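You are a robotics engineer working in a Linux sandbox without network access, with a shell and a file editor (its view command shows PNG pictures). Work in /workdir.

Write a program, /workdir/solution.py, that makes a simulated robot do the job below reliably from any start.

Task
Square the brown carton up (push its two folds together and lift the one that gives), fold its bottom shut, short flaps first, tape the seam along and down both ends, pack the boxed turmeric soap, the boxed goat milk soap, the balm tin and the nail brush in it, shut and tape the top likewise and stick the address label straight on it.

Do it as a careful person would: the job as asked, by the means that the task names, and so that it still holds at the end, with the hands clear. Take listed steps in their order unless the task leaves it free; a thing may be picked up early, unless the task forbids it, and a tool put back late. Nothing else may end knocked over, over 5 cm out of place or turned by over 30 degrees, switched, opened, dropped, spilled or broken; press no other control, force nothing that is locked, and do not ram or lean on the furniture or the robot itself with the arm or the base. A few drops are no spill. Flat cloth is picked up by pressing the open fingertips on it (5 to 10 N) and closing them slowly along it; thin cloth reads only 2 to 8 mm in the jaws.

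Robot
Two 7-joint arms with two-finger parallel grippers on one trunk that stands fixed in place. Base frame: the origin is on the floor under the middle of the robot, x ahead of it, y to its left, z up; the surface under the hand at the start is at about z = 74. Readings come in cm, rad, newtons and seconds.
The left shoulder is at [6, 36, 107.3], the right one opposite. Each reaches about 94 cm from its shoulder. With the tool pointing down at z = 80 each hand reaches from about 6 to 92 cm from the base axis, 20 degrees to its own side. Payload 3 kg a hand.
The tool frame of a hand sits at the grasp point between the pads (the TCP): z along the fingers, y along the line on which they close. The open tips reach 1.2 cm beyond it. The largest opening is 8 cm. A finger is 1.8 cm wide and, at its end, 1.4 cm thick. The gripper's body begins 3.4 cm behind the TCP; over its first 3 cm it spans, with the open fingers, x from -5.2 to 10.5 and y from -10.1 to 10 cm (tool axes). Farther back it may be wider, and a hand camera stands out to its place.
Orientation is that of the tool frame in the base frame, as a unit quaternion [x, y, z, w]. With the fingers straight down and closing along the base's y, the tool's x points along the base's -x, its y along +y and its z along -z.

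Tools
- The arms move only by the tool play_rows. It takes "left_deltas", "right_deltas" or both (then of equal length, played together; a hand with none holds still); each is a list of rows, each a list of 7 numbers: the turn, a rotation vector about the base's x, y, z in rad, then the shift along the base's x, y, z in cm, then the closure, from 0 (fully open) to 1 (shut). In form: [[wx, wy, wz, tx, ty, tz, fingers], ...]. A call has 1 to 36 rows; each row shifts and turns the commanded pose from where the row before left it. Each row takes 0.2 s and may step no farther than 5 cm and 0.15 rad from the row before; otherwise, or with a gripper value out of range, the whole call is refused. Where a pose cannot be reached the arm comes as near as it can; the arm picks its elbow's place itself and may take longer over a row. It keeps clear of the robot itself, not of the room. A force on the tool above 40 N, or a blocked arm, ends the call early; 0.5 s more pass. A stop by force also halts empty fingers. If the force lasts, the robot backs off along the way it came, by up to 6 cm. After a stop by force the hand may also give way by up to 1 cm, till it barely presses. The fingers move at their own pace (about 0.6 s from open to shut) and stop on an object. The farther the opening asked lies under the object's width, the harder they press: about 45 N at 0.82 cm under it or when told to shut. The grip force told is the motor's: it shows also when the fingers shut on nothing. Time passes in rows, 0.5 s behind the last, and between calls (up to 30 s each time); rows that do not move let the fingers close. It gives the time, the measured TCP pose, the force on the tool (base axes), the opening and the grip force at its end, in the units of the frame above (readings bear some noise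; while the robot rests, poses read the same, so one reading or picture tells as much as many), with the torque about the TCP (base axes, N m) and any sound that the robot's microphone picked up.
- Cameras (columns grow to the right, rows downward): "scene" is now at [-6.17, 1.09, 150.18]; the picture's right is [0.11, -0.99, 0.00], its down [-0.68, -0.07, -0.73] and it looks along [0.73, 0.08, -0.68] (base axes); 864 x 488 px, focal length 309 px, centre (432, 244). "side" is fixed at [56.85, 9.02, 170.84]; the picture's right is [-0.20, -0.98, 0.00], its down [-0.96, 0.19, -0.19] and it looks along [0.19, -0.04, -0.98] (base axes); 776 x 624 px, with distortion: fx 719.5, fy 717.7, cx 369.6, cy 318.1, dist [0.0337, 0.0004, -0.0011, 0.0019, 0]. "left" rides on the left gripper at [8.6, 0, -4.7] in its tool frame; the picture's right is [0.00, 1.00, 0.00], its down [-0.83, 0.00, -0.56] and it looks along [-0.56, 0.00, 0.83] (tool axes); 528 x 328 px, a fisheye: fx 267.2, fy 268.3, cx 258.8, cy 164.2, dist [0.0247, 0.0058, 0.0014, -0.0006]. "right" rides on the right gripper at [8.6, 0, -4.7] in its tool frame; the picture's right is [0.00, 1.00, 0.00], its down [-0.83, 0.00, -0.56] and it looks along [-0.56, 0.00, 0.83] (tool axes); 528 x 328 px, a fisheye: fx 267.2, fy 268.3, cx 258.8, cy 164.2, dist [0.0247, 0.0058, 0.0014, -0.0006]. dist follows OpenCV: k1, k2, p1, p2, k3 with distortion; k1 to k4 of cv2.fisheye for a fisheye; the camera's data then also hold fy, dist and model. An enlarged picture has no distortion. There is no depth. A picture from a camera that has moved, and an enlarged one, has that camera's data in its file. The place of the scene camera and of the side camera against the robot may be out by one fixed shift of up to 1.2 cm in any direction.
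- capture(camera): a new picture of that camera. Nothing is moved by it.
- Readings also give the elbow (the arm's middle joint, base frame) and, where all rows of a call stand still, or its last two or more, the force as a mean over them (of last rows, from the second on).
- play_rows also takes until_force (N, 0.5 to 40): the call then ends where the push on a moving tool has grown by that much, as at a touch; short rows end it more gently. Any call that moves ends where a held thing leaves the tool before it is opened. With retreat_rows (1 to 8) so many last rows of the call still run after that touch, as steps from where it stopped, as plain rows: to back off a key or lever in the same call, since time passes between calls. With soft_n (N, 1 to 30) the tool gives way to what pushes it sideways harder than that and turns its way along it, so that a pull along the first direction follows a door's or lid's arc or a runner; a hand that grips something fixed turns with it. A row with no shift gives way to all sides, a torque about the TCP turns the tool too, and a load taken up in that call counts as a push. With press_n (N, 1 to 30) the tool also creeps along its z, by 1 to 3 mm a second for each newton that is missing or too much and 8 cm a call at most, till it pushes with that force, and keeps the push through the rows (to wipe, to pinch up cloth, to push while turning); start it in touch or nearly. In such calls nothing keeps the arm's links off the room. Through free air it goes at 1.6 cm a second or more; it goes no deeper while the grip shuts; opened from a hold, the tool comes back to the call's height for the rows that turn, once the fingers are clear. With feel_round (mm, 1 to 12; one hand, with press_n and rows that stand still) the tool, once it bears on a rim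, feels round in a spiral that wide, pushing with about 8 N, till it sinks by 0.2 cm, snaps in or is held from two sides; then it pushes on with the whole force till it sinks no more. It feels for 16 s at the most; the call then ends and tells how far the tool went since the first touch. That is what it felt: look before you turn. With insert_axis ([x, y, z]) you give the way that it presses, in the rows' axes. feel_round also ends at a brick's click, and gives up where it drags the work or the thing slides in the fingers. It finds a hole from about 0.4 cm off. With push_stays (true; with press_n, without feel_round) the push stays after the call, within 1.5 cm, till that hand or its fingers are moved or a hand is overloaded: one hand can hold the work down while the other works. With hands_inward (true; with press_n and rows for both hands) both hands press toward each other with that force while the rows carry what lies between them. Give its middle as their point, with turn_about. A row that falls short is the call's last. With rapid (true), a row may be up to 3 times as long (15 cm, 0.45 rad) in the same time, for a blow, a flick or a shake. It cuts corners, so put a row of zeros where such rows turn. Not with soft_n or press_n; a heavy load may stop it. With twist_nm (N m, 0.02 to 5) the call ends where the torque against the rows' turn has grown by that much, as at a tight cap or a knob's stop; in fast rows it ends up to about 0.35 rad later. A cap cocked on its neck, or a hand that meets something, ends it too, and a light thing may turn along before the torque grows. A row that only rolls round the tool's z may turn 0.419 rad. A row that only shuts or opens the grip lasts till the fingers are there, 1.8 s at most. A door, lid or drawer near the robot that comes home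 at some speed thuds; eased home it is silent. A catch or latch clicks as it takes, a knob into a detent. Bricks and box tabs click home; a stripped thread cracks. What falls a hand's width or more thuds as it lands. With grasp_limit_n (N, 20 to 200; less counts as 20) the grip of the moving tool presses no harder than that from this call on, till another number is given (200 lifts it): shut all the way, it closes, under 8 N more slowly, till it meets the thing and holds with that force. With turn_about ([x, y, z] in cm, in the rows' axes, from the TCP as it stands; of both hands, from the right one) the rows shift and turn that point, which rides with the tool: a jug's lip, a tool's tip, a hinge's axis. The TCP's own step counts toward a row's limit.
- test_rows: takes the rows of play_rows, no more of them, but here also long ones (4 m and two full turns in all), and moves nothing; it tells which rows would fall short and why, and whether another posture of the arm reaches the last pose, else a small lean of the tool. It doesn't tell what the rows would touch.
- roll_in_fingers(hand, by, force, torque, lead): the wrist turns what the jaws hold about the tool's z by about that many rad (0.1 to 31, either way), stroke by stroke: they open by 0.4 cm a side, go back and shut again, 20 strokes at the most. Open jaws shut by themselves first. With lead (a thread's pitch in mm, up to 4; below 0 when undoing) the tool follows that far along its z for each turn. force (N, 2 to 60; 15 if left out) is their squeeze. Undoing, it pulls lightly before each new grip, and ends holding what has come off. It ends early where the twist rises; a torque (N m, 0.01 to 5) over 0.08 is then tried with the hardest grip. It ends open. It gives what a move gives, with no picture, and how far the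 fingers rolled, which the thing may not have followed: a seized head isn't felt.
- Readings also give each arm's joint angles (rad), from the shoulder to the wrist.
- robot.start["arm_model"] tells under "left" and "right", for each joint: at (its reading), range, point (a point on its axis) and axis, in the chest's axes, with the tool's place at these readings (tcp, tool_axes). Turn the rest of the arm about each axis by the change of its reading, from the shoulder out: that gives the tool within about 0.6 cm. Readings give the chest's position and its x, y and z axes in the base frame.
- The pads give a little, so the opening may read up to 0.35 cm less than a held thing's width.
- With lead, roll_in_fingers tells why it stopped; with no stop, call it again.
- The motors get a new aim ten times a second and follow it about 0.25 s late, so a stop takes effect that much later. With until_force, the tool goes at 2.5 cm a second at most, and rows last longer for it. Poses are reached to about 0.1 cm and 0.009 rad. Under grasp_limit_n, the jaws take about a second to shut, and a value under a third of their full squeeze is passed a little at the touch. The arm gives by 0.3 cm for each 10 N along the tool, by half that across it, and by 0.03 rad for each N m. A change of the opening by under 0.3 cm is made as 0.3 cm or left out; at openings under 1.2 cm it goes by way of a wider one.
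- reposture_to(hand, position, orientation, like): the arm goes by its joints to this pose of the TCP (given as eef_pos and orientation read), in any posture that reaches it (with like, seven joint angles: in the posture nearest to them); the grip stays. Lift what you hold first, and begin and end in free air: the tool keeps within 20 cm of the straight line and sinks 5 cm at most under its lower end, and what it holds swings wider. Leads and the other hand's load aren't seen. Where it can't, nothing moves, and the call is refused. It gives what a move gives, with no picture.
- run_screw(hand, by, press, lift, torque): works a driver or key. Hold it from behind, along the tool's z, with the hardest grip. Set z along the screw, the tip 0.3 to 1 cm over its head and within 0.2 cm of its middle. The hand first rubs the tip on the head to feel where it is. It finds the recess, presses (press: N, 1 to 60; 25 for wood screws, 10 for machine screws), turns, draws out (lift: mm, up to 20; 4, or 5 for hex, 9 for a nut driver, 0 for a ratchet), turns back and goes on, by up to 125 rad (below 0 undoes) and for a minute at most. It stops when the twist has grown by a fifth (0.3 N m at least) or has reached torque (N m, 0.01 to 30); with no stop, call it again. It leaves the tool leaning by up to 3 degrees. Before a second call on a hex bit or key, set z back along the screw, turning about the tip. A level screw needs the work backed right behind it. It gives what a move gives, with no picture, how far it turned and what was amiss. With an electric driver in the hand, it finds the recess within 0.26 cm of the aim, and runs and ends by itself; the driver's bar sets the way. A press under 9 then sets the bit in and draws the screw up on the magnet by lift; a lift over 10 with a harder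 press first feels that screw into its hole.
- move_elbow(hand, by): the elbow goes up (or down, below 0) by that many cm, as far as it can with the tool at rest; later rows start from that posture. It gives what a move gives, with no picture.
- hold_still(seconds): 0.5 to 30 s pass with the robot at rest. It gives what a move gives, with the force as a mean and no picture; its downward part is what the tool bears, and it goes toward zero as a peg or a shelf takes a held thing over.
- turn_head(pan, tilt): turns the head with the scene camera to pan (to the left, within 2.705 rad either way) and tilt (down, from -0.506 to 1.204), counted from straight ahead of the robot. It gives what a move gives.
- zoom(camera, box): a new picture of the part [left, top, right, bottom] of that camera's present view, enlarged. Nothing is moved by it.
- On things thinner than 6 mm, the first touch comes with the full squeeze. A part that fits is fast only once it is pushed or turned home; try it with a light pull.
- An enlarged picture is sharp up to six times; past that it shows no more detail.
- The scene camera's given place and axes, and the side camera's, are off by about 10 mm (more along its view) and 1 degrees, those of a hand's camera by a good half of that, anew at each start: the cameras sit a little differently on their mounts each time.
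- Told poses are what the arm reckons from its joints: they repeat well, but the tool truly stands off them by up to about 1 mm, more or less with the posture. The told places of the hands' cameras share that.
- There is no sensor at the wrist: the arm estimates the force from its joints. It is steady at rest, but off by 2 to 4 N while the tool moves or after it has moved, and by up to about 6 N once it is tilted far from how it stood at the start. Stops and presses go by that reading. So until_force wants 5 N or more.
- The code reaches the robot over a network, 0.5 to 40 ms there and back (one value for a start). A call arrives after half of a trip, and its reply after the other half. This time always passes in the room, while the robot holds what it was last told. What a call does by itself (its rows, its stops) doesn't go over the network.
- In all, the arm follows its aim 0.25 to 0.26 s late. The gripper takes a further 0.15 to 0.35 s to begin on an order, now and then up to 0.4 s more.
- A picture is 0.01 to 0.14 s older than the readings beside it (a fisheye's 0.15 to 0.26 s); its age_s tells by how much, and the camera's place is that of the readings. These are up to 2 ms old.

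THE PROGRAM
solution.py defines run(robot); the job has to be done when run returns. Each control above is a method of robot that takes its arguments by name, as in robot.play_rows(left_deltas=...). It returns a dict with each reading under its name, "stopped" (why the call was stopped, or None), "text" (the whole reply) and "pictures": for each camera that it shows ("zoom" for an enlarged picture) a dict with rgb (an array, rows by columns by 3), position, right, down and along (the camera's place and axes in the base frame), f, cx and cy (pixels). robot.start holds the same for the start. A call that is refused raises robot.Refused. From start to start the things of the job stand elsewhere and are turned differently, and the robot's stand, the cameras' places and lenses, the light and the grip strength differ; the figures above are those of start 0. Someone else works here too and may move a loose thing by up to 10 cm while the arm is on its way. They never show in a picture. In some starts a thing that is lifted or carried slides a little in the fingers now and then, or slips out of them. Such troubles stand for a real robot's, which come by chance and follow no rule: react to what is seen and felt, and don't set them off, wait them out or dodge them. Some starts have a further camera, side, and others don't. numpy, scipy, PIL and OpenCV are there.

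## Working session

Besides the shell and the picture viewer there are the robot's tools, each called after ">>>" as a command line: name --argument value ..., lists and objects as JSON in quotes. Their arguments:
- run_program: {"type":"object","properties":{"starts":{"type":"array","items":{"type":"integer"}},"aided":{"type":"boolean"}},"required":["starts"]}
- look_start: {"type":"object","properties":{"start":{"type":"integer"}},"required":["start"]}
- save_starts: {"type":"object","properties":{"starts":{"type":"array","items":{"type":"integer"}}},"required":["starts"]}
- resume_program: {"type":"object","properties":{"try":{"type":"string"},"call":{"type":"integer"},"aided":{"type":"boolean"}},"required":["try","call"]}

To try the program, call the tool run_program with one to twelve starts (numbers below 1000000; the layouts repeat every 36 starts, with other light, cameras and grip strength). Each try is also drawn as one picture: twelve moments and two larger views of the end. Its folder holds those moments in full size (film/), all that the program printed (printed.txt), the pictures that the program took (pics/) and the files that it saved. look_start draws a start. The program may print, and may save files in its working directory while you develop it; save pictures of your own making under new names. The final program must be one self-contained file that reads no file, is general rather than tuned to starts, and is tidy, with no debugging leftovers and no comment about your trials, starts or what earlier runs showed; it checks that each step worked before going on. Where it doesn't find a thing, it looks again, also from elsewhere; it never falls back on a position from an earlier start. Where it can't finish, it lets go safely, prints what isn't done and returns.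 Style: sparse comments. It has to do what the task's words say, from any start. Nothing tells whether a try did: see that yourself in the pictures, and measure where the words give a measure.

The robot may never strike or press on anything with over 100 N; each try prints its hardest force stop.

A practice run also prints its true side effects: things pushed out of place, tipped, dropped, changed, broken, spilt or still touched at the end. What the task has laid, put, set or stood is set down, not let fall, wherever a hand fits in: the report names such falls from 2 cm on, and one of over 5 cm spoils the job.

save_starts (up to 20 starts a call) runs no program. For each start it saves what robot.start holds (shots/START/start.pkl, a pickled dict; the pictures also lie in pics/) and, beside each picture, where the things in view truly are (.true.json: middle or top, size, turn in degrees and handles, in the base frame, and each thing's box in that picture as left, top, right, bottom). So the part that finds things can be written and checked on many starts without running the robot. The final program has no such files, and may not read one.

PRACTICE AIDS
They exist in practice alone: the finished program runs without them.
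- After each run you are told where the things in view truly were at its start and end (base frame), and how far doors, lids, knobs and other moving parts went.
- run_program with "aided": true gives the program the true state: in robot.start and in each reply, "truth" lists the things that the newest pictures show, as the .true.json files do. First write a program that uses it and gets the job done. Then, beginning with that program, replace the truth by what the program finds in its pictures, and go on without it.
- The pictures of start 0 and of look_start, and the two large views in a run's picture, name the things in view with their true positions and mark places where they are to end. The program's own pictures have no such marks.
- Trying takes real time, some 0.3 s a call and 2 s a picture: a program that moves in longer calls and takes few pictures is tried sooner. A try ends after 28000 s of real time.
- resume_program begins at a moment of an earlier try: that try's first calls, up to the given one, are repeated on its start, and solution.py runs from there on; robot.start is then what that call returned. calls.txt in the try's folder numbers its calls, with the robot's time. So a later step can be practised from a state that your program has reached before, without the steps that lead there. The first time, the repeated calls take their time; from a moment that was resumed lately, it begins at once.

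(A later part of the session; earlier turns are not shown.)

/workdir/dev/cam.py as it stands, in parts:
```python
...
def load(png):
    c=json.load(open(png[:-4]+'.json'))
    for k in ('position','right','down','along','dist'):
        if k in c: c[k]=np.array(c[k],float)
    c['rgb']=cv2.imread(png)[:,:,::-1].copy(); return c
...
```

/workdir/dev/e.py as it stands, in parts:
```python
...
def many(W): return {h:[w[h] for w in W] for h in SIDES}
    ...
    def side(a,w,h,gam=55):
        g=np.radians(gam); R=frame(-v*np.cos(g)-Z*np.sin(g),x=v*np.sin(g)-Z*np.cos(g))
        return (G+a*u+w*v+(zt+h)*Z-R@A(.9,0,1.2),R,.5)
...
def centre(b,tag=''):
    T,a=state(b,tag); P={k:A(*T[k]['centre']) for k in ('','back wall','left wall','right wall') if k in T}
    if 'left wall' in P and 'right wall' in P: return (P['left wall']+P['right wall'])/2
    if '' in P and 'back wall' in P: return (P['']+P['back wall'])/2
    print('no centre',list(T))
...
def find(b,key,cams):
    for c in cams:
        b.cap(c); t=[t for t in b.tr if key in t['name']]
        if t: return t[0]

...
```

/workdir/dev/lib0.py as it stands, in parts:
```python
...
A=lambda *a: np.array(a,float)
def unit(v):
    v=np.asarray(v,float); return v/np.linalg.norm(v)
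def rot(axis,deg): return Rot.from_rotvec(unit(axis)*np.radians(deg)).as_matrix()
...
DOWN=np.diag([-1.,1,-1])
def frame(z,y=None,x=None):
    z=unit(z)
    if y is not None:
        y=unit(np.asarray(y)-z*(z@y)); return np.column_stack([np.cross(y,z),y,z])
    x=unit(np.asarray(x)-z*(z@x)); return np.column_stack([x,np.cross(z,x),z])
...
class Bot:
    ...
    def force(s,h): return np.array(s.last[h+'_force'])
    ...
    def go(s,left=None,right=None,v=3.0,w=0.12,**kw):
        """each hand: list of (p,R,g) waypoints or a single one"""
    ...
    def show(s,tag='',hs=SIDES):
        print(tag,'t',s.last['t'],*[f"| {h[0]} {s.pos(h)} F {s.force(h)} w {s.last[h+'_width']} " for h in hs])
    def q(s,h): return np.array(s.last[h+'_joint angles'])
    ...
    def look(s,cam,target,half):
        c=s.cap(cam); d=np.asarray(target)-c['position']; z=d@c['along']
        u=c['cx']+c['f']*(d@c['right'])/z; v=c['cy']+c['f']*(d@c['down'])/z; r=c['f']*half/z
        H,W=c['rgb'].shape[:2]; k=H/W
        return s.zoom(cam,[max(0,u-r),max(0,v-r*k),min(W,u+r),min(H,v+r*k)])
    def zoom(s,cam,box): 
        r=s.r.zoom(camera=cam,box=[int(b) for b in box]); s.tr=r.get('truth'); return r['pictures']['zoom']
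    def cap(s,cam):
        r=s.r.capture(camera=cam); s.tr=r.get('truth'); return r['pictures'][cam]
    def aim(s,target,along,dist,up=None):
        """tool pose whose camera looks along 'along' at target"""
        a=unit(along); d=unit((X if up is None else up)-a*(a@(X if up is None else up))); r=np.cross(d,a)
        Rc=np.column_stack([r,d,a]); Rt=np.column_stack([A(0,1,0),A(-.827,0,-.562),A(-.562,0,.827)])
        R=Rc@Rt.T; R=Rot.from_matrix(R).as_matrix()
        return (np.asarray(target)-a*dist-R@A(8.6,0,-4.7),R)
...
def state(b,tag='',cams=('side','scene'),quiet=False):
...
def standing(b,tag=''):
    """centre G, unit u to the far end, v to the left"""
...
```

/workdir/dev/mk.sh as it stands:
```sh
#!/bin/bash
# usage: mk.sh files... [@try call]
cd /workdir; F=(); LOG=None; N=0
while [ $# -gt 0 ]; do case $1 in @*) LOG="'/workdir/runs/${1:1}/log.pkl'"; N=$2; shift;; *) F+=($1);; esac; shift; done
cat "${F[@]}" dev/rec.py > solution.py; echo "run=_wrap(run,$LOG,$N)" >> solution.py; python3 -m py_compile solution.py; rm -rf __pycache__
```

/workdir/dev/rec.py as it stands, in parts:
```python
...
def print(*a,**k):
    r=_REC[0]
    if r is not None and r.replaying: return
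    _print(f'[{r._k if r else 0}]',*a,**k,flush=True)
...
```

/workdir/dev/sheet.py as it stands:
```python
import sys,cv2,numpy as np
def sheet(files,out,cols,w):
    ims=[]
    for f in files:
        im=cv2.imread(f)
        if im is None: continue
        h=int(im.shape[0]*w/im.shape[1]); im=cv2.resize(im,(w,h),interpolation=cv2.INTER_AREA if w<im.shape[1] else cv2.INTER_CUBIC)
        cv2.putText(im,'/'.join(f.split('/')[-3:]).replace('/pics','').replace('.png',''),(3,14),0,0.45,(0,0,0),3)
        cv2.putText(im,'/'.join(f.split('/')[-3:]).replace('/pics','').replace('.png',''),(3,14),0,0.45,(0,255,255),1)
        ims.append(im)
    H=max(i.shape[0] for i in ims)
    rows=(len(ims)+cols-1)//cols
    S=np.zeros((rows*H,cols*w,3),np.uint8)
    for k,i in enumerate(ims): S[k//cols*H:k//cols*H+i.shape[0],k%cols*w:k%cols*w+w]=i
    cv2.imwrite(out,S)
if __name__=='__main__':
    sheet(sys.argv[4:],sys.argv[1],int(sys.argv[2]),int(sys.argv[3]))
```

View /workdir/start0/pics/000_scene.png

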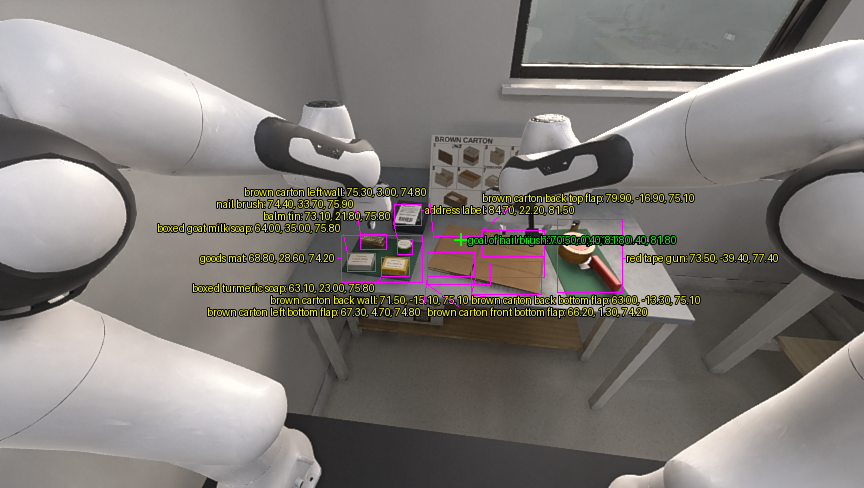

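```bash
cd /workdir; ls runs/050_start26 runs/050_start26/pics | tail -30; ls runs/050_start26/film; cat runs/050_start26/calls.txt | tail -5
```

```text
233_side.json
233_side.png
238_side.json
238_side.png
240_side.json
240_side.png
243_side.json
243_side.png
246_side.json
246_side.png
247_scene.json
247_scene.png
248_zoom.json
248_zoom.png
249_side.json
249_side.png
250_side.json
250_side.png
254_side.json
254_side.png
256_side.json
256_side.png
260_side.json
260_side.png
262_side.json
262_side.png
263_scene.json
263_scene.png
264_zoom.json
264_zoom.png
00_278s.png
01_278s.png
02_296s.png
03_296s.png
04_310s.png
05_310s.png
06_329s.png
07_329s.png
08_333s.png
09_333s.png
10_333s.png
11_333s.png
215 329.5 s capture
216 332.6 s play_rows
217 332.7 s capture
218 332.7 s capture
219 332.8 s zoom
```

```bash
cd /workdir; python3 dev/sheet.py dev/s.png 2 700 runs/050_start26/pics/262_side.png runs/050_start26/pics/264_zoom.png
```

```text
(no output)
```

View /workdir/dev/s.png

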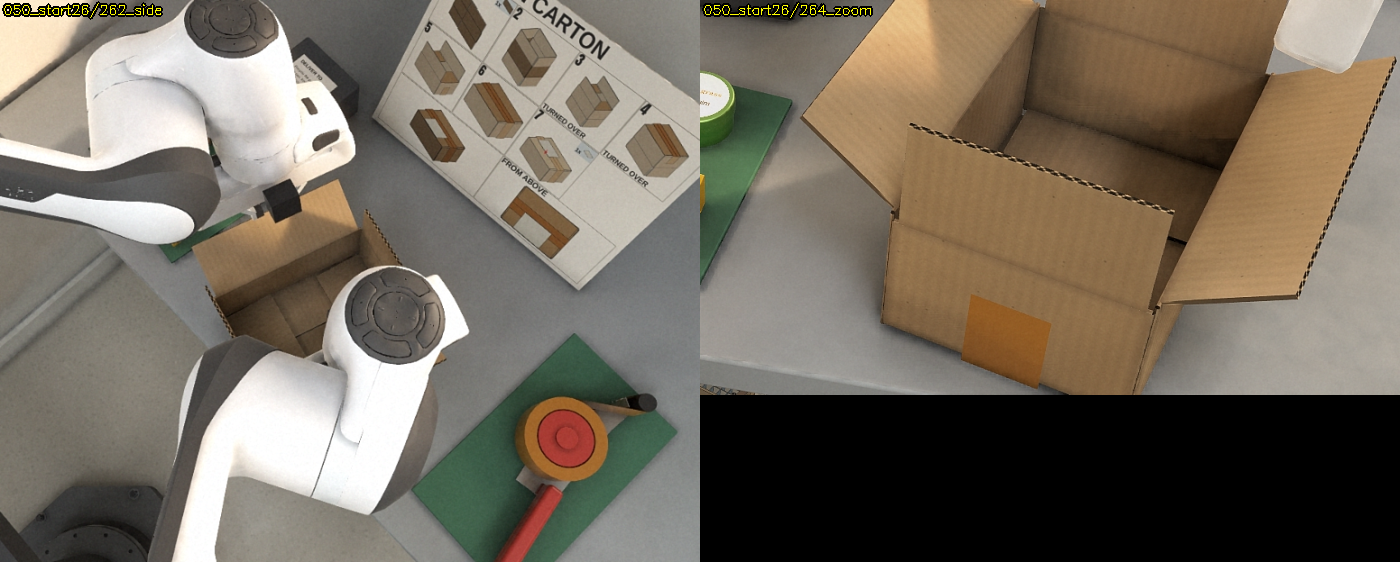

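```bash
cd /workdir; python3 - <<'E'
import json,glob,numpy as np
for s in range(36):
    T={}
    for f in glob.glob(f'shots/{s}/pics/*.true.json'):
        d=json.load(open(f)); d=d if isinstance(d,list) else d.get('things',d)
        for t in d: T[t['name']]=t
    o=[]
    for k in ('boxed turmeric soap','boxed goat milk soap','balm tin','nail brush','address label','red tape gun'):
        t=T.get(k); o.append('%5.1f %5.1f %4d'%(*t['centre'][:2],t['yaw']) if t else ' '*16)
    t=T.get('brown carton inside'); 
    print('%2d'%s,' | '.join(o),'|',t and (t['top'][:2],t['yaw']),'side' if glob.glob(f'shots/{s}/pics/*side.png') else '')
    if s==0: print([(k,T[k].get('size')) for k in T if 'carton' not in k])
E
```

```text
 0  63.1  23.0  -92 |  64.0  35.0  -87 |  73.1  21.8  -94 |  74.4  33.7 -100 |  84.7  22.2  -94 |  73.5 -39.4   19 | ([70.5, 0.4], -102.0) side
[('boxed turmeric soap', [8.0, 5.6, 2.6]), ('boxed goat milk soap', [8.0, 5.6, 2.6]), ('balm tin', [5.4, 5.4, 2.6]), ('nail brush', [9.2, 3.6, 2.9]), ('address label', [7.6, 11.4, 0.0]), ('goods mat', [24.0, 19.0, 0.5]), ('red tape gun', [30.7, 12.5, 5.8])]
 1  61.9  23.3  -85 |  61.4  35.3  -80 |  71.9  23.2  -88 |  71.8  35.2  -94 |  85.9  24.2  -81 |                  | ([65.0, 4.0], -98.0) side
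 2  61.5  22.7  -87 |  61.5  34.7  -83 |  71.5  22.2  -90 |  71.9  34.2  -96 |  84.3  21.9 -100 |                  | ([67.0, 1.1], -78.0) side
 3  61.8  22.5  -84 |  61.1  34.4  -79 |  71.8  22.5  -87 |  71.5  34.5  -93 |  84.8  22.2  -96 |  73.6 -37.9    7 | ([65.8, 1.1], -79.0) side
 4  63.0  23.6  -87 |  62.8  35.6  -82 |  73.0  23.2  -89 |  73.3  35.2  -95 |  85.6  22.8  -84 |                  | ([67.6, 4.8], -102.0) side
 5  64.3  23.4  -85 |  63.8  35.4  -80 |  74.3  23.4  -88 |  74.2  35.4  -94 |  86.0  21.9  -82 |                  | ([67.3, 0.9], -107.0) side
 6  61.3  24.8  -90 |  61.9  36.8  -85 |  71.3  23.8  -93 |  72.2  35.8  -99 |  87.1  24.7  -96 |                  | ([70.9, 2.4], -106.0) side
 7  62.3  24.5  -90 |  62.9  36.5  -86 |  72.2  23.5  -93 |  73.3  35.5  -99 |  84.9  23.3  -97 |                  | ([64.7, -0.7], -81.0) side
 8  62.2  24.1  -96 |  63.9  35.9  -91 |  72.0  22.1  -98 |  74.2  33.9 -104 |  86.3  23.6  -95 |  74.0 -33.4    5 | ([67.7, 2.3], -82.0) side
 9  62.4  22.2  -84 |  61.6  34.2  -79 |  72.4  22.4  -86 |  72.0  34.4  -92 |  85.9  26.1 -126 |                  | ([67.9, 2.8], -93.0) side
10  61.9  25.7  -99 |  64.2  37.5  -94 |  71.6  23.3 -101 |  74.3  35.0 -107 |  87.0  22.5  -85 |                  | ([67.1, 1.8], -85.0) side
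11  60.8  23.6  -82 |  59.7  35.5  -77 |  70.8  24.0  -85 |  70.1  36.0  -91 |  85.4  24.4  -97 |                  | ([63.4, 0.9], -97.0) side
12  62.6  22.8  -91 |  63.3  34.8  -86 |  72.5  21.7  -93 |  73.6  33.7  -99 |  84.9  21.2 -102 |                  | ([67.7, 3.2], -94.0) side
13  59.7  21.8  -87 |  59.6  33.8  -82 |  69.7  21.4  -89 |  70.0  33.4  -95 |  88.0  23.2  -71 |  75.1 -37.9   21 | ([65.5, -1.5], -71.0) side
14  62.0  23.9  -90 |  62.5  35.9  -85 |  71.9  22.9  -93 |  72.9  34.9  -99 |  85.3  23.3 -112 |                  | ([63.6, 3.8], -92.0) side
15  63.8  21.7  -88 |  63.9  33.7  -83 |  73.8  21.1  -90 |  74.3  33.1  -96 |  88.0  26.1 -118 |                  | ([66.7, 2.6], -94.0) side
16  61.0  23.5  -89 |  61.3  35.5  -84 |  71.0  22.7  -91 |  71.7  34.7  -97 |  87.3  24.5 -100 |                  | ([67.0, 0.5], -78.0) side
17  63.2  24.2  -92 |  64.2  36.2  -87 |  73.2  22.9  -95 |  74.5  34.8 -101 |  86.2  23.9  -90 |  72.3 -36.5   -2 | ([63.6, -0.2], -89.0) side
18  62.7  23.1  -90 |  63.2  35.1  -85 |  72.6  22.2  -93 |  73.6  34.1  -99 |  86.7  24.6  -95 |                  | ([68.4, 2.4], -110.0) side
19  65.0  22.0  -81 |  63.6  33.9  -76 |  75.0  22.6  -83 |  74.0  34.6  -89 |  88.1  23.6  -73 |                  | ([68.6, 2.3], -105.0) side
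20  62.5  25.1  -96 |  64.2  37.0  -91 |  72.3  23.2  -98 |  74.4  35.0 -104 |  89.0  25.1 -108 |                  | ([68.8, 0.5], -89.0) side
21  63.3  23.2  -83 |  62.3  35.2  -78 |  73.3  23.6  -85 |  72.7  35.6  -91 |  87.8  22.9  -95 |  72.5 -40.5   17 | ([65.2, 2.1], -90.0) side
22  60.4  24.2  -89 |  60.9  36.2  -85 |  70.4  23.4  -92 |  71.2  35.4  -98 |  84.9  22.8 -108 |                  | ([69.4, 1.8], -93.0) side
23  64.5  23.3  -85 |  64.1  35.3  -81 |  74.5  23.2  -88 |  74.5  35.2  -94 |  86.4  24.9  -90 |  73.5 -36.7   16 | ([68.2, -0.6], -83.0) side
24  61.4  23.8  -91 |  62.1  35.8  -86 |  71.4  22.7  -93 |  72.5  34.7  -99 |  84.0  21.2  -90 |  72.3 -35.8   -2 | ([68.7, 1.8], -89.0) side
25  64.7  22.5  -77 |  62.6  34.3  -73 |  74.7  23.7  -80 |  72.9  35.6  -86 |  86.5  24.1  -94 |  73.4 -34.9    9 | ([67.1, 1.0], -82.0) side
26  62.9  23.7  -96 |  64.6  35.6  -91 |  72.7  21.8  -98 |  74.8  33.6 -104 |  88.2  23.1  -93 |                  | ([64.5, 0.1], -103.0) side
27  61.4  24.4  -93 |  62.6  36.3  -88 |  71.3  22.9  -96 |  72.9  34.8 -102 |  85.9  22.0 -101 |  71.9 -34.1    8 | ([65.7, 1.6], -82.0) side
28  60.7  25.2  -97 |  62.7  37.1  -92 |  70.5  23.1  -99 |  72.8  34.9 -105 |  86.3  21.2 -100 |  73.7 -36.8    1 | ([68.5, 4.4], -96.0) side
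29  61.5  25.9 -102 |  64.6  37.5  -97 |  71.1  22.8 -105 |  74.5  34.3 -111 |  88.3  25.2  -97 |                  | ([64.2, 2.1], -102.0) side
30  64.6  22.1  -83 |  63.6  34.1  -78 |  74.6  22.5  -85 |  74.0  34.5  -91 |  85.9  23.1  -96 |  74.5 -36.8   23 | ([66.9, 2.4], -94.0) side
31  63.3  24.5  -90 |  64.0  36.5  -86 |  73.3  23.5  -93 |  74.3  35.5  -99 |  84.1  24.5  -88 |                  | ([65.8, -1.6], -82.0) side
32  62.4  22.5  -87 |  62.4  34.5  -83 |  72.4  21.9  -90 |  72.8  34.0  -96 |  86.0  24.4  -81 |                  | ([63.3, 2.9], -89.0) side
33  60.4  21.7  -85 |  60.0  33.7  -80 |  70.4  21.6  -88 |  70.4  33.6  -94 |  84.7  24.9 -101 |                  | ([69.9, 2.9], -102.0) side
34  61.8  23.0  -87 |  61.8  35.0  -83 |  71.8  22.5  -90 |  72.2  34.5  -96 |  85.4  24.5  -90 |                  | ([67.3, 3.0], -90.0) side
35  61.8  23.0  -87 |  61.8  35.0  -83 |  71.8  22.5  -90 |  72.2  34.5  -96 |  85.4  24.5  -90 |  73.4 -36.6   10 | ([67.3, 3.0], -90.0) side
```

```bash
cd /workdir; cat >> dev/p1.py <<'E'
def tilted(d,tau):
    t=np.radians(tau); return frame(-Z*np.cos(t)+d*np.sin(t),x=d*np.cos(t)+Z*np.sin(t))
def flare_short(b,G,u,v):
    zh=83.45
    def sf(a,h,w=8,lam=18):
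        o={}
        for hd,n,x,l in (('left',u,v,lam),('right',-u,-v,0)):
            Q=rot(np.cross(Z,n),-l); R=Q@frame(-Z,x=x)
            o[hd]=(G-11.2*n+a*n+(zh+h)*Z+Q@(1.2*Z-w/2*n),R,1-w/8)
        return o
    b.go(**sf(3,11),w=.14); b.go(**sf(2.6,6.2),v=1); state(b,'in')
    b.go(**many([sf(1.4,6.2),sf(-2.0,5.0)]),v=.6); state(b,'out'); b.last=b.r.hold_still(seconds=2)
    b.go(**many([sf(1.4,6.2),sf(2.6,11)]),v=1.5); state(b,'rest')
def pack(b,G,u,v):
    b.go(right=(A(55,-34,102),DOWN),left=(A(56,34,104),DOWN),w=.14)
    b.go(left=[(A(58,24,104),frame(-Z,x=-X)@rot(Z,0)),(A(58,24,104),frame(-Z,x=-Y))],w=.14)
    for name,wid,h,w,base,tau,sgn in (('turmeric',5.6,2.6,-3.0,74.6,25,-1),('goat',5.6,2.6,-3.0,77.1,20,-1),('tin',5.4,2.6,4.3,74.9,15,1),('brush',3.6,2.9,-2.4,79.7,15,-1)):
        t=find(b,name,('left','scene','side')); c=A(*t['centre']); print(name,c,t['yaw'])
        d=rot(Z,t['yaw'])@X; d=-d*np.sign(d[1])
        if name=='tin': d=X
        R=tilted(d,tau)
        if name=='brush': R=rot(np.cross(np.cross(d,Z),Z),10)@R; print(R[:,2])
        dz=.6 if name!='tin' else .2
        p=c*A(1,1,0)+(74.5+h-dz)*Z; g=1-min(8,wid+2.2)/8
        if name=='tin': b.go(left=[(A(58,26,102),DOWN),(A(62,26,100),frame(-Z,x=Y))],w=.14)
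        if name=='brush': b.go(left=[(A(60,24,102),DOWN)],w=.14)
        b.go(left=[(p+14*Z,R,g),(p+4*Z,)],w=.14); b.go(left=(p,),v=1); b.cap('left')
        b.go(left=(None,None,1),grasp_limit_n=20); b.show('grip',['left']); print(b.q('left'),b.last['left_gripper_force'])
        b.go(left=(p+3*Z,),v=1)
        R=tilted(sgn*v,tau); q=G+w*v+(base+h-dz)*Z
        b.go(left=[(p*A(1,1,0)+96*Z,),(q*A(1,1,0)+96*Z,R),(q*A(1,1,0)+89*Z,)],w=.14); b.show('over',['left'])
        b.go(left=(q,),v=1); b.show('down',['left']); print(b.q('left')); b.cap('scene')
        b.go(left=(None,None,g)); b.go(left=[(q+4*Z,),(q*A(1,1,0)+98*Z,)],v=1.5)
        t=find(b,name,('left','scene','side')); T,_=state(b)
        if t: e=A(*t['centre'])-G; print('   ->',e@u,e@v,e[2],t['yaw'],t.get('tilt'))
E
python3 - <<'E'
s=open('/workdir/dev/p1.py').read()
open('/workdir/dev/e.py','w').write(s+'''
def run(robot):
    b=Bot(robot); b.g={'left':.5,'right':.5}
    G,u,v=standing(b); G=centre(b)*A(1,1,0)
    b.go(left=[(A(60,22,104),DOWN)],right=[(A(58,-28,104),DOWN)],w=.14)
    flare_short(b,G,u,v); G=centre(b)*A(1,1,0); pack(b,G,u,v); b.look('side',G+80*Z,22)
''')
E
dev/mk.sh dev/lib0.py dev/e.py
```

```text
(no output)
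```

>>> resume_program --try "050_start26" --call 219 --aided true

```text
start 26: the program ran to its end; ended at 445 s after 70 calls; force stops 0; side effects: none; picture: runs/051_start26/film.png
truly, at the start (base frame, cm): brown carton middle [68.6, -0.9, 74.2], turned -103.0 degrees; boxed turmeric soap middle [62.9, 23.7, 75.8], turned -96.0 degrees; brown carton inside top [64.5, 0.1, 81.8], turned -103.0 degrees; boxed goat milk soap middle [64.6, 35.6, 75.8], turned -91.0 degrees; balm tin middle [72.7, 21.8, 75.8], turned -98.0 degrees; nail brush middle [74.8, 33.6, 75.9], turned -104.0 degrees; address label middle [88.2, 23.1, 81.5], turned -93.0 degrees; brown carton back bottom flap middle [56.7, -13.5, 75.1], turned to 0.0 degrees (shut 90.0, open 0.0); brown carton front bottom flap middle [60.2, 1.1, 74.2], turned to 0.0 degrees (shut 90.0, open 0.0); brown carton right bottom flap middle [56.3, -17.0, 74.4], turned to -0.0 degrees (shut 90.0, open 0.0); brown carton left bottom flap middle [61.4, 4.4, 74.8], turned to 0.0 degrees (shut 90.0, open 0.0); brown carton back wall middle [65.1, -15.5, 75.1], turned to 178.0 degrees (shut 90.0, open 0.0); brown carton left wall middle [69.4, 2.5, 74.8], turned to 2.0 degrees (shut 90.0, open 0.0); brown carton back top flap middle [73.5, -17.5, 75.1], turned to 0.0 degrees (shut 90.0, open 0.0); goods mat middle [68.9, 28.9, 74.2], turned -98.0 degrees; brown carton front top flap middle [77.0, -2.9, 74.2], turned to 0.0 degrees (shut 90.0, open 0.0)
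truly, at the end (base frame, cm): brown carton middle [68.2, 3.3, 79.0], turned -18.0 degrees; boxed turmeric soap middle [65.2, -7.0, 75.7], turned -107.0 degrees; boxed goat milk soap middle [65.1, -7.1, 78.3], turned -108.0 degrees; balm tin middle [67.5, 0.1, 75.7], turned -26.0 degrees; nail brush middle [65.5, -6.5, 81.0], turned -107.0 degrees; address label middle [88.2, 23.1, 81.5], turned -93.0 degrees; brown carton back top flap middle [63.2, -14.6, 85.9], turned to -56.5 degrees (shut 90.0, open 0.0); brown carton right top flap middle [77.3, -7.6, 87.2], turned to -6.6 degrees (shut 90.0, open 0.0); brown carton left top flap middle [54.9, -0.6, 87.2], turned to -8.8 degrees (shut 90.0, open 0.0); brown carton front top flap middle [69.1, 6.3, 86.0], turned to -55.3 degrees (shut 90.0, open 0.0); brown carton back wall middle [64.2, -11.6, 79.0], turned to 92.5 degrees (shut 90.0, open 0.0); brown carton left wall middle [55.5, -0.8, 79.0], turned to 87.5 degrees (shut 90.0, open 0.0); brown carton right wall middle [76.8, -7.5, 79.0], turned to 87.5 degrees (shut 90.0, open 0.0); brown carton back bottom flap middle [65.3, -7.9, 74.2], turned to 90.1 degrees (shut 90.0, open 0.0); brown carton front bottom flap middle [67.0, -0.4, 74.2], turned to 90.2 degrees (shut 90.0, open 0.0); brown carton left bottom flap middle [59.2, -1.8, 74.6], turned to 90.8 degrees (shut 90.0, open 0.0)
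truly, parts that move: brown carton back bottom flap turns from 90 (shut) to 0 (open) degrees: 0 at the start, 0 to 90.2 on the way, 90.1 at the end; brown carton front bottom flap turns from 90 (shut) to 0 (open) degrees: 0 at the start, 0 to 90.3 on the way, 90.2 at the end; brown carton right bottom flap turns from 90 (shut) to 0 (open) degrees: -0 at the start, -0 to 90.3 on the way, 89.9 at the end; brown carton left bottom flap turns from 90 (shut) to 0 (open) degrees: 0 at the start, 0 to 93 on the way, 90.8 at the end; brown carton back wall turns from 90 (shut) to 0 (open) degrees: 178 at the start, 92.5 to 178 on the way, 92.5 at the end; brown carton left wall turns from 90 (shut) to 0 (open) degrees: 2 at the start, 2 to 87.5 on the way, 87.5 at the end; brown carton back top flap turns from 90 (shut) to 0 (open) degrees: 0 at the start, -98.9 to 0.5 on the way, -56.5 at the end; brown carton front top flap turns from 90 (shut) to 0 (open) degrees: 0 at the start, -96.9 to 0.6 on the way, -55.3 at the end
h 87.5 kT-56 fT-55 lB91 lT-9 rB90 rT-7 | in [65.9, -4.0, 74.8] -18.0 | c [68.2, 3.3, 79.0] -18.0 90 Fl [-1.2 -0.2 -4.3] Fr [-1.8  0.7  2.1]
[12]  th 87.5 kT-56 fT-55 lB91 lT-9 rB90 rT-7 | in [65.9, -4.0, 74.8] -18.0 | c [68.2, 3.3, 79.0] -18.0 90 Fl [-1.2 -0.2 -4.3] Fr [-1.8  0.7  2.1]
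[15] turmeric [62.9 23.7 75.8] -96.0
[19] grip t 361.3 | l [62.86 23.69 76.47] F [-1.1 -0.5  0.1] w 5.62 
[19] [-0.29  0.7   0.44  2.05  0.35  0.48  1.2 ] 20.0
[21] over t 367.0 | l [65.14 -7.02 89.01] F [ 0.6  1.5 -0.2] w 5.62 
[22] down t 370.1 | l [65.21 -6.98 76.7 ] F [-1.6  1.3  0.8] w 5.62 
[22] [0.21 1.02 0.45 1.46 0.1  0.65 1.62]
[27]  th 87.5 kB90 kT-56 fT-55 lB91 lT-9 rT-7 | in [65.9, -4.1, 74.8] -18.0 | c [68.2, 3.3, 79.0] -18.0 90 Fl [-1.9  2.5 -0.7] Fr [0.  1.8 1.8]
[27]    -> -0.022805256511798565 -3.0040772160973885 75.7 -107.0 0
[28] goat [64.6 35.6 75.8] -91.0
[32] grip t 382.9 | l [64.59 35.61 76.56] F [-3.1 -0.3 -1.4] w 5.6 
[32] [-0.39  0.68  0.34  2.02  0.27  0.53  1.2 ] 19.8
[34] over t 389.4 | l [65.16 -7.   89.03] F [-0.8  2.6 -0.2] w 5.6 
[35] down t 391.9 | l [65.16 -7.03 79.09] F [-2.1  2.   1.5] w 5.6 
[35] [ 0.23  0.97  0.44  1.47 -0.02  0.69  1.75]
[40]  th 87.5 kB90 kT-56 fT-55 lB91 lT-9 rT-7 | in [65.9, -4.1, 74.8] -18.0 | c [68.2, 3.3, 79.0] -18.0 90 Fl [-0.8  0.6 -1.6] Fr [0.5 0.8 1.7]
[40]    -> -0.08700920870382738 -3.130084567164401 78.3 -108.0 0
[41] tin [72.7 21.8 75.8] -98.0
[46] grip t 409.0 | l [72.57 21.79 76.78] F [-1.3 -0.6 -0.8] w 5.25 
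[46] [-0.23  0.87  0.44  1.77 -0.92  0.43 -2.3 ] 16.5
[48] over t 414.3 | l [67.39 -0.06 88.88] F [ 1.1  0.2 -0.2] w 5.24 
[49] down t 417.3 | l [67.39 -0.01 77.3 ] F [1.4 1.6 2.4] w 5.24 
[49] [ 0.3   1.    0.38  1.35 -0.7   1.02 -0.93]
[54]  th 87.5 kT-56 fB90 fT-55 lB91 lT-9 rT-7 | in [65.9, -4.1, 74.8] -18.0 | c [68.2, 3.3, 79.0] -18.0 90 Fl [-1.5  1.5 -2.1] Fr [-0.2  1.2 -1. ]
[54]    -> -0.029395929095074713 4.45916313666058 75.7 -26.0 0
[55] brush [74.8 33.6 75.9] -104.0
[55] [-0.23 -0.21 -0.95]
[60] grip t 432.2 | l [74.78 33.65 76.77] F [-0.9  1.5  0.3] w 3.58 
[60] [-0.08  0.98  0.09  1.32  0.15  1.08  1.24] 18.7
[62] over t 438.5 | l [65.4  -6.42 89.  ] F [-0.7  0.8 -1.2] w 3.58 
[63] down t 440.5 | l [65.41 -6.42 82.05] F [-1.5  0.8  2.1] w 3.58 
[63] [0.39 0.86 0.24 1.48 0.11 0.75 1.72]
[68]  th 87.5 kB90 kT-56 fB90 fT-55 lB91 lT-9 rT-7 | in None None | c [68.2, 3.3, 79.0] -18.0 90 Fl [ 0.6  1.4 -1.3] Fr [-2.2  1.2 -0.7]
[68]    -> 0.10800320118927118 -2.435843859637328 81.0 -107.0 0
```

```bash
cd /workdir; tail -3 runs/051_start26/calls.txt; cat >> dev/p1.py <<'E'
def close2(b,G,u,v,zc,f0=0):
    zh=zc+4.45; zl=zc+4.8
    def sf(a,h,w=8,lam=18):
        o={}
        for hd,n,x,l in (('left',u,v,lam),('right',-u,-v,0)):
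            Q=rot(np.cross(Z,n),-l); R=Q@frame(-Z,x=x)
            o[hd]=(G-11.2*n+a*n+(zh+h)*Z+Q@(1.2*Z-w/2*n),R,1-w/8)
        return o
    b.go(**sf(-4.5,11),w=.14); b.go(**sf(-4.5,6),v=1.5)
    for W in (((-1,6),(1.7,5.4)),((2.7,4.4),(2.8,2)),((2.6,0),),((2.2,-2),(1.6,-3.8))):
        b.go(**many([sf(*w) for w in W]),v=.6); state(b,W[-1])
    b.last=b.r.hold_still(seconds=4)
    b.go(**many([sf(2.2,-1),sf(2.2,9.5)]),v=1.5); state(b,'up')
    def lf(f,r,gam=38,du=-2,gap=1.35):
        o={}; t=np.radians(f); g=np.radians(gam)
        for h,s in (('left',1),('right',-1)):
            R=frame(-s*v*np.cos(g)-Z*np.sin(g),x=s*v*np.sin(g)-Z*np.cos(g))
            c=G+du*u+s*v*(7.67-r*np.sin(t)+gap*np.cos(t))+Z*(zl+r*np.cos(t)+gap*np.sin(t))
            o[h]=(c-R@A(0,0,.3),R,.4)
        return o
    b.go(left=[(A(50,22,106),)]); b.go(**lf(0,9,gap=12),w=.14)
    if f0<0:
        b.go(**lf(-60,9.5,gam=20,gap=2.0),w=.14); state(b,'by');  print(b.q('left'),b.q('right'))
        b.go(**many([lf(-60,6,gam=15,gap=1.6)]),v=.7); state(b,'under')
        b.go(**many([lf(-40,5.5,gam=15),lf(-20,5.5,gam=25),lf(0,5.5)]),v=.7); state(b,'0')
    else: b.go(**lf(0,5.5,gap=2.5))
    for k in range(2):
        b.go(**many([lf(*w) for w in ((15,5.5),(30,5.2),(50,4.5),(70,4),(80,3.6),(94,3.6))][2*k:]),v=.5); state(b,'shut')
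        b.last=b.r.hold_still(seconds=4)
        b.go(**many([lf(60,4.5),lf(30,5,gap=3)]),v=1.5); state(b,'let')
    b.go(**lf(20,7,gap=8),v=1.5)
    return standing(b,'rel')
E
python3 - <<'E'
s=open('/workdir/dev/p1.py').read()
open('/workdir/dev/e.py','w').write(s+'''
def run(robot):
    b=Bot(robot); b.g={'left':.5,'right':.5}
    b.go(left=[(A(60,22,104),DOWN)],right=[(A(58,-28,104),DOWN)],w=.14)
    G,u,v=standing(b); G=centre(b)*A(1,1,0)
    close2(b,G,u,v,79.0,-56); b.look('side',G+80*Z,22)
''')
E
dev/mk.sh dev/lib0.py dev/e.py
```

```text
287 444.5 s capture
288 444.6 s capture
289 444.6 s zoom
```

>>> resume_program --try "051_start26" --call 289 --aided true

```text
start 26: the program ran to its end; ended at 499 s after 38 calls; force stops 4, the hardest at 55 N; side effects: order carton back top is still touched; order carton front top is still touched; picture: runs/052_start26/film.png
truly, at the start (base frame, cm): brown carton middle [68.6, -0.9, 74.2], turned -103.0 degrees; boxed turmeric soap middle [62.9, 23.7, 75.8], turned -96.0 degrees; brown carton inside top [64.5, 0.1, 81.8], turned -103.0 degrees; boxed goat milk soap middle [64.6, 35.6, 75.8], turned -91.0 degrees; balm tin middle [72.7, 21.8, 75.8], turned -98.0 degrees; nail brush middle [74.8, 33.6, 75.9], turned -104.0 degrees; address label middle [88.2, 23.1, 81.5], turned -93.0 degrees; brown carton back bottom flap middle [56.7, -13.5, 75.1], turned to 0.0 degrees (shut 90.0, open 0.0); brown carton front bottom flap middle [60.2, 1.1, 74.2], turned to 0.0 degrees (shut 90.0, open 0.0); brown carton right bottom flap middle [56.3, -17.0, 74.4], turned to -0.0 degrees (shut 90.0, open 0.0); brown carton left bottom flap middle [61.4, 4.4, 74.8], turned to 0.0 degrees (shut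 90.0, open 0.0); brown carton back wall middle [65.1, -15.5, 75.1], turned to 178.0 degrees (shut 90.0, open 0.0); brown carton left wall middle [69.4, 2.5, 74.8], turned to 2.0 degrees (shut 90.0, open 0.0); brown carton back top flap middle [73.5, -17.5, 75.1], turned to 0.0 degrees (shut 90.0, open 0.0); goods mat middle [68.9, 28.9, 74.2], turned -98.0 degrees; brown carton front top flap middle [77.0, -2.9, 74.2], turned to 0.0 degrees (shut 90.0, open 0.0)
truly, at the end (base frame, cm): brown carton middle [76.2, 1.2, 81.5], turned -15.0 degrees; boxed turmeric soap middle [73.8, -9.5, 78.0], turned -103.0 degrees; brown carton inside top [73.3, -5.9, 77.4], turned -15.0 degrees; boxed goat milk soap middle [80.8, -11.5, 76.6], turned -103.0 degrees; balm tin middle [75.6, -2.6, 78.0], turned -22.0 degrees; nail brush middle [74.4, 33.7, 75.9], turned -102.0 degrees; address label middle [88.2, 23.1, 81.5], turned -93.0 degrees; brown carton front top flap middle [78.6, 2.7, 89.3], turned to -32.6 degrees (shut 90.0, open 0.0); brown carton left top flap middle [66.8, -4.1, 91.7], turned to 14.1 degrees (shut 90.0, open 0.0); brown carton back top flap middle [74.0, -16.5, 89.0], turned to -37.3 degrees (shut 90.0, open 0.0); brown carton left wall middle [64.0, -3.4, 84.1], turned to 87.5 degrees (shut 90.0, open 0.0); brown carton back wall middle [72.8, -13.8, 81.4], turned to 92.5 degrees (shut 90.0, open 0.0); brown carton left bottom flap middle [66.6, -4.0, 78.9], turned to 90.2 degrees (shut 90.0, open 0.0); brown carton front bottom flap middle [74.1, -2.2, 76.8], turned to 90.1 degrees (shut 90.0, open 0.0); brown carton back bottom flap middle [72.7, -9.8, 76.7], turned to 90.1 degrees (shut 90.0, open 0.0); brown carton right top flap middle [82.9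, -8.7, 85.1], turned to 71.1 degrees (shut 90.0, open 0.0)
truly, parts that move: brown carton back bottom flap turns from 90 (shut) to 0 (open) degrees: 0 at the start, 0 to 90.2 on the way, 90.1 at the end; brown carton front bottom flap turns from 90 (shut) to 0 (open) degrees: 0 at the start, 0 to 90.3 on the way, 90.1 at the end; brown carton right bottom flap turns from 90 (shut) to 0 (open) degrees: -0 at the start, -0 to 90 on the way, 89.9 at the end; brown carton left bottom flap turns from 90 (shut) to 0 (open) degrees: 0 at the start, 0 to 90.8 on the way, 90.2 at the end; brown carton back wall turns from 90 (shut) to 0 (open) degrees: 178 at the start, 92.5 to 178 on the way, 92.5 at the end; brown carton left wall turns from 90 (shut) to 0 (open) degrees: 2 at the start, 2 to 87.5 on the way, 87.5 at the end; brown carton back top flap turns from 90 (shut) to 0 (open) degrees: 0 at the start, -56.6 to 0 on the way, -37.3 at the end; brown carton front top flap turns from 90 (shut) to 0 (open) degrees: 0 at the start, -82.1 to 0 on the way, -32.6 at the end
1 -0.8  1.8] Fr [-2.6  4.4  4.6]
[11] (2.6, 0) th 87.5 kB90 kT-56 lB91 lT21 rB90 rT90 | in [69.9, -4.5, 74.8] -16.0 | c [72.0, 2.9, 79.0] -16.0 90 Fl [-2.3  0.1  1.3] Fr [-1.3  2.3  2. ]
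[13] (1.6, -3.8) th 87.5 kB90 fB90 lB91 lT25 rB90 rT123 | in [70.1, -4.5, 74.8] -16.0 | c [72.2, 2.9, 79.0] -16.0 90 Fl [-2.9 -0.2  3.5] Fr [-0.5  3.   3.8]
[16] up th 87.5 kT-56 fT-55 lB91 lT14 rB90 rT72 | in [70.7, -4.7, 74.8] -16.0 | c [72.8, 2.7, 79.0] -16.0 90 Fl [-1.6  0.6 -3.8] Fr [-0.9 -0.3  0.5]
[20] by th 87.5 kB90 kT-56 fB90 fT-55 lB91 lT14 | in [70.7, -4.7, 74.8] -16.0 | c [72.8, 2.7, 79.0] -16.0 90 Fl [-1.9  1.8  1.6] Fr [-1.1  3.3  2. ]
[20] [-0.08  0.9   0.21  1.46  1.02  1.4  -2.33] [-1.23  1.27  1.26  2.4   0.48  0.14 -2.12]
[22] under th 87.5 kB90 kT-56 fB90 fT-55 lB91 lT14 rT72 | in [70.7, -4.7, 74.8] -16.0 | c [72.8, 2.7, 79.0] -16.0 90 Fl [-3.5  2.   3.4] Fr [-2.6  3.   1.5]
[24] 0 th 87.5 kB90 kT-18 fB90 fT-20 lB91 lT14 rT71 | in [71.8, -5.0, 78.2] -19.0 | c [75.3, 1.5, 82.8] -19.0 94 Fl [1.7 7.7 0.8] Fr [-3.  -3.5 -1.5]
[25]    >> stopped in row 7 (left hand): the force on the tool passed its limit at 46 N (the readings are from after the stop); the commanded pose is now the measured one
[26] shut th 87.5 kB90 kT-36 fB90 fT-34 lB91 lT14 rT71 | in [72.0, -5.4, 78.2] -17.0 | c [75.5, 1.6, 82.2] -17.0 90 Fl [ 2.2  5.9 -0.8] Fr [-2.6 -0.5 -0.5]
[28]    >> stopped in row 4 (left hand): the force on the tool passed its limit at 50 N (the readings are from after the stop); the commanded pose is now the measured one
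[29] let th 87.5 kB90 kT-37 fB90 fT-34 lB90 lT14 rT71 | in [73.1, -5.5, 77.7] -17.0 | c [76.4, 1.5, 81.8] -17.0 90 Fl [0.8 7.  0.9] Fr [-3.3 -1.5  1.1]
[30]    >> stopped in row 7 (left hand): the force on the tool passed its limit at 44 N (the readings are from after the stop); the commanded pose is now the measured one
[31] shut th 87.5 kB90 kT-38 fB90 fT-35 lB90 lT14 rT71 | in [73.4, -5.5, 77.7] -18.0 | c [76.7, 1.5, 81.8] -18.0 90 Fl [-1.3  7.4  0.9] Fr [-2.  -3.4  0.5]
[33]    >> stopped in row 4 (left hand): the force on the tool passed its limit at 55 N (the readings are from after the stop); the commanded pose is now the measured one
[34] let th 87.5 kB90 kT-38 fB90 fT-36 lB90 lT14 rT71 | in [74.1, -5.5, 77.4] -17.0 | c [77.2, 1.5, 81.7] -17.0 91 Fl [-0.2  8.4 -2.4] Fr [-2.7 -2.7  0.2]
[36] rel th 87.5 kB90 kT-37 fB90 fT-33 lB90 lT14 rT71 | in [73.3, -5.9, 77.4] -15.0 | c [76.2, 1.2, 81.5] -15.0 90 Fl [-2.5  1.7 -0.2] Fr [-2.3  3.6 -0.2]
```

```bash
cd /workdir; cat > dev/e.py <<'E'
def run(robot):
    b=Bot(robot); t=[t for t in robot.start['truth'] if 'label' in t['name']][0]; c=A(*t['centre']); print(t)
    b.go(right=(A(55,-34,102),DOWN))
    b.go(left=b.aim(c,A(.5,0,-.86),22,up=-X),w=.14); b.cap('left'); b.zoom('left',[140,40,380,280])
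    b.go(left=b.aim(c-3*X,A(.8,0,-.45),20,up=-Z),w=.14); b.cap('left'); b.zoom('left',[140,40,380,280]); print(b.q('left'),b.p['left'])
    b.go(left=(A(50,36,104),DOWN),w=.14); b.look('side',A(97,0,84),13)
E
dev/mk.sh dev/lib0.py dev/e.py
```

```text
(no output)
```

>>> run_program --starts '[26]' --aided true

```text
start 26: the program ran to its end; ended at 13 s after 10 calls; force stops 0; side effects: none; picture: runs/053_start26/film.png
truly, at the start (base frame, cm): brown carton middle [68.6, -0.9, 74.2], turned -103.0 degrees; boxed turmeric soap middle [62.9, 23.7, 75.8], turned -96.0 degrees; brown carton inside top [64.5, 0.1, 81.8], turned -103.0 degrees; boxed goat milk soap middle [64.6, 35.6, 75.8], turned -91.0 degrees; balm tin middle [72.7, 21.8, 75.8], turned -98.0 degrees; nail brush middle [74.8, 33.6, 75.9], turned -104.0 degrees; address label middle [88.2, 23.1, 81.5], turned -93.0 degrees; brown carton back bottom flap middle [56.7, -13.5, 75.1], turned to 0.0 degrees (shut 90.0, open 0.0); brown carton front bottom flap middle [60.2, 1.1, 74.2], turned to 0.0 degrees (shut 90.0, open 0.0); brown carton right bottom flap middle [56.3, -17.0, 74.4], turned to -0.0 degrees (shut 90.0, open 0.0); brown carton left bottom flap middle [61.4, 4.4, 74.8], turned to 0.0 degrees (shut 90.0, open 0.0); brown carton back wall middle [65.1, -15.5, 75.1], turned to 178.0 degrees (shut 90.0, open 0.0); brown carton left wall middle [69.4, 2.5, 74.8], turned to 2.0 degrees (shut 90.0, open 0.0); brown carton back top flap middle [73.5, -17.5, 75.1], turned to 0.0 degrees (shut 90.0, open 0.0); goods mat middle [68.9, 28.9, 74.2], turned -98.0 degrees; brown carton front top flap middle [77.0, -2.9, 74.2], turned to 0.0 degrees (shut 90.0,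 open 0.0)
truly, at the end (base frame, cm): brown carton middle [68.6, -0.9, 74.2], turned -103.0 degrees; boxed turmeric soap middle [62.9, 23.7, 75.8], turned -96.0 degrees; brown carton inside top [64.5, 0.1, 81.8], turned -103.0 degrees; boxed goat milk soap middle [64.6, 35.6, 75.8], turned -91.0 degrees; balm tin middle [72.7, 21.8, 75.8], turned -98.0 degrees; nail brush middle [74.8, 33.6, 75.9], turned -104.0 degrees; address label middle [88.2, 23.1, 81.5], turned -93.0 degrees; goods mat middle [68.9, 28.9, 74.2], turned -98.0 degrees; label feeder middle [90.8, 23.0, 77.7], turned -93.0 degrees; brown carton left bottom flap middle [61.4, 4.4, 74.8], turned to 0.0 degrees (shut 90.0, open 0.0); brown carton left wall middle [69.4, 2.5, 74.8], turned to 2.0 degrees (shut 90.0, open 0.0); brown carton right bottom flap middle [56.3, -17.0, 74.4], turned to -0.0 degrees (shut 90.0, open 0.0); brown carton right wall middle [64.3, -18.9, 74.4], turned to 2.0 degrees (shut 90.0, open 0.0); brown carton left top flap middle [77.4, 0.6, 74.8], turned to 0.0 degrees (shut 90.0, open 0.0); red tape gun middle [74.5, -40.4, 77.4], turned 7.0 degrees; brown carton front bottom flap middle [60.2, 1.1, 74.2], turned to 0.0 degrees (shut 90.0, open 0.0)
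truly, parts that move: brown carton back bottom flap turns from 90 (shut) to 0 (open) degrees: 0 at the start, 0 to 0 on the way, 0 at the end; brown carton front bottom flap turns from 90 (shut) to 0 (open) degrees: 0 at the start, 0 to 0 on the way, 0 at the end; brown carton right bottom flap turns from 90 (shut) to 0 (open) degrees: -0 at the start, -0 to -0 on the way, -0 at the end; brown carton left bottom flap turns from 90 (shut) to 0 (open) degrees: 0 at the start, 0 to 0 on the way, 0 at the end; brown carton back wall turns from 90 (shut) to 0 (open) degrees: 178 at the start, 178 to 178 on the way, 178 at the end; brown carton left wall turns from 90 (shut) to 0 (open) degrees: 2 at the start, 2 to 2 on the way, 2 at the end; brown carton back top flap turns from 90 (shut) to 0 (open) degrees: 0 at the start, 0 to 0 on the way, 0 at the end; brown carton front top flap turns from 90 (shut) to 0 (open) degrees: 0 at the start, 0 to 0 on the way, 0 at the end
[0] {'name': 'address label', 'centre': [88.2, 23.1, 81.5], 'size': [7.6, 11.4, 0.0], 'yaw': -93.0, 'tilt': 0, 'foot_top_z': [81.4, 81.6]}
[5]    >> left hand out of reach, approached as far as the arm can: row 1 (row 1: joint 2, 5 at its end (1 is at the shoulder); short by 0.6 cm and 0.035 rad)
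[7] [ 1.42  1.72 -1.37  1.82  2.86  0.46  1.94] [76.81 23.08 89.28]
[8]    >> left hand out of reach, approached as far as the arm can: row 7 (row 7: joint 5, 7 at its end (1 is at the shoulder); short by 0.7 cm and 0.07 rad)
```

```bash
cd /workdir; ls runs/053_start26/pics/*.png; python3 dev/sheet.py dev/s.png 3 520 $(ls runs/053_start26/pics/*zoom.png)
```

```text
runs/053_start26/pics/000_left.png
runs/053_start26/pics/000_right.png
runs/053_start26/pics/000_scene.png
runs/053_start26/pics/000_side.png
runs/053_start26/pics/004_left.png
runs/053_start26/pics/005_zoom.png
runs/053_start26/pics/007_left.png
runs/053_start26/pics/008_zoom.png
runs/053_start26/pics/010_side.png
runs/053_start26/pics/011_zoom.png
```

View /workdir/dev/s.png

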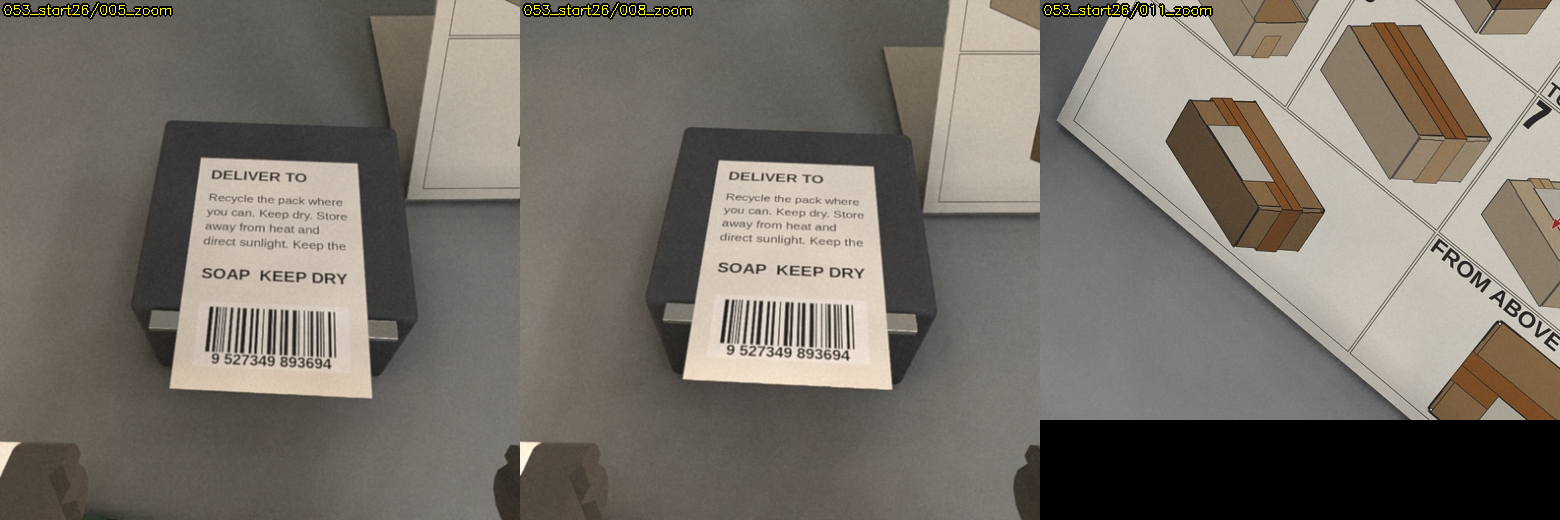

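```bash
cd /workdir; cat > dev/e.py <<'E'
def run(robot):
    b=Bot(robot); t=[t for t in robot.start['truth'] if 'label' in t['name']][0]; c=A(*t['centre']); print(t)
    e=rot(Z,t['yaw']+90)@X; s=np.cross(Z,e); E=c-5.7*e
    def hand(tip,e,phi,g): 
        k=np.radians(phi); R=frame(e*np.cos(k)-Z*np.sin(k),x=-np.cross(Z,e)); return (tip-1.2*R[:,2],R,g)
    def see(tag):
        b.zoom('right',[150,50,370,270]); t=[t for t in b.tr if 'address' in t['name']]; print(tag,t,b.force('left'),b.last['left_width'])
    b.go(left=[(A(60,26,102),frame(-Z,x=-Y))],right=b.aim(E+2*Z,unit(A(.1,1,-.3)),26,up=-Z) if 0 else (A(70,-14,98),frame(-Z,x=-Y)),w=.14)
    k=np.radians(50); R=frame(Y*np.sin(k)-Z*np.cos(k),x=-Y*np.cos(k)-Z*np.sin(k))
    b.go(right=[(A(70,-14,98),frame(-Z,x=Y))],w=.14)
    R=frame(Y*np.sin(1.9)-Z*np.cos(1.9)*0-Z*0.1,x=Z)
    k=np.radians(80); b.go(right=(A(77,-3,81),frame(Y*np.sin(k)-Z*np.cos(k),x=Z)),w=.14)
    b.go(left=[hand(E-4*e+8*Z,e,40,.6),hand(E-2*e,e,40,.6)],w=.14); see('before'); print(b.q('left'))
    b.go(left=hand(E+1.6*e,e,40,.6),v=.7); see('in')
    b.go(left=(None,None,1)); see('shut')
    for d,h in ((1.6,1.5),(2.5,4),(3,7),(2,10),(-4,14)):
        b.go(left=hand(E+d*e+h*Z,e,40,1),v=.6); see((d,h))
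E
dev/mk.sh dev/lib0.py dev/e.py
```

```text
(no output)
```

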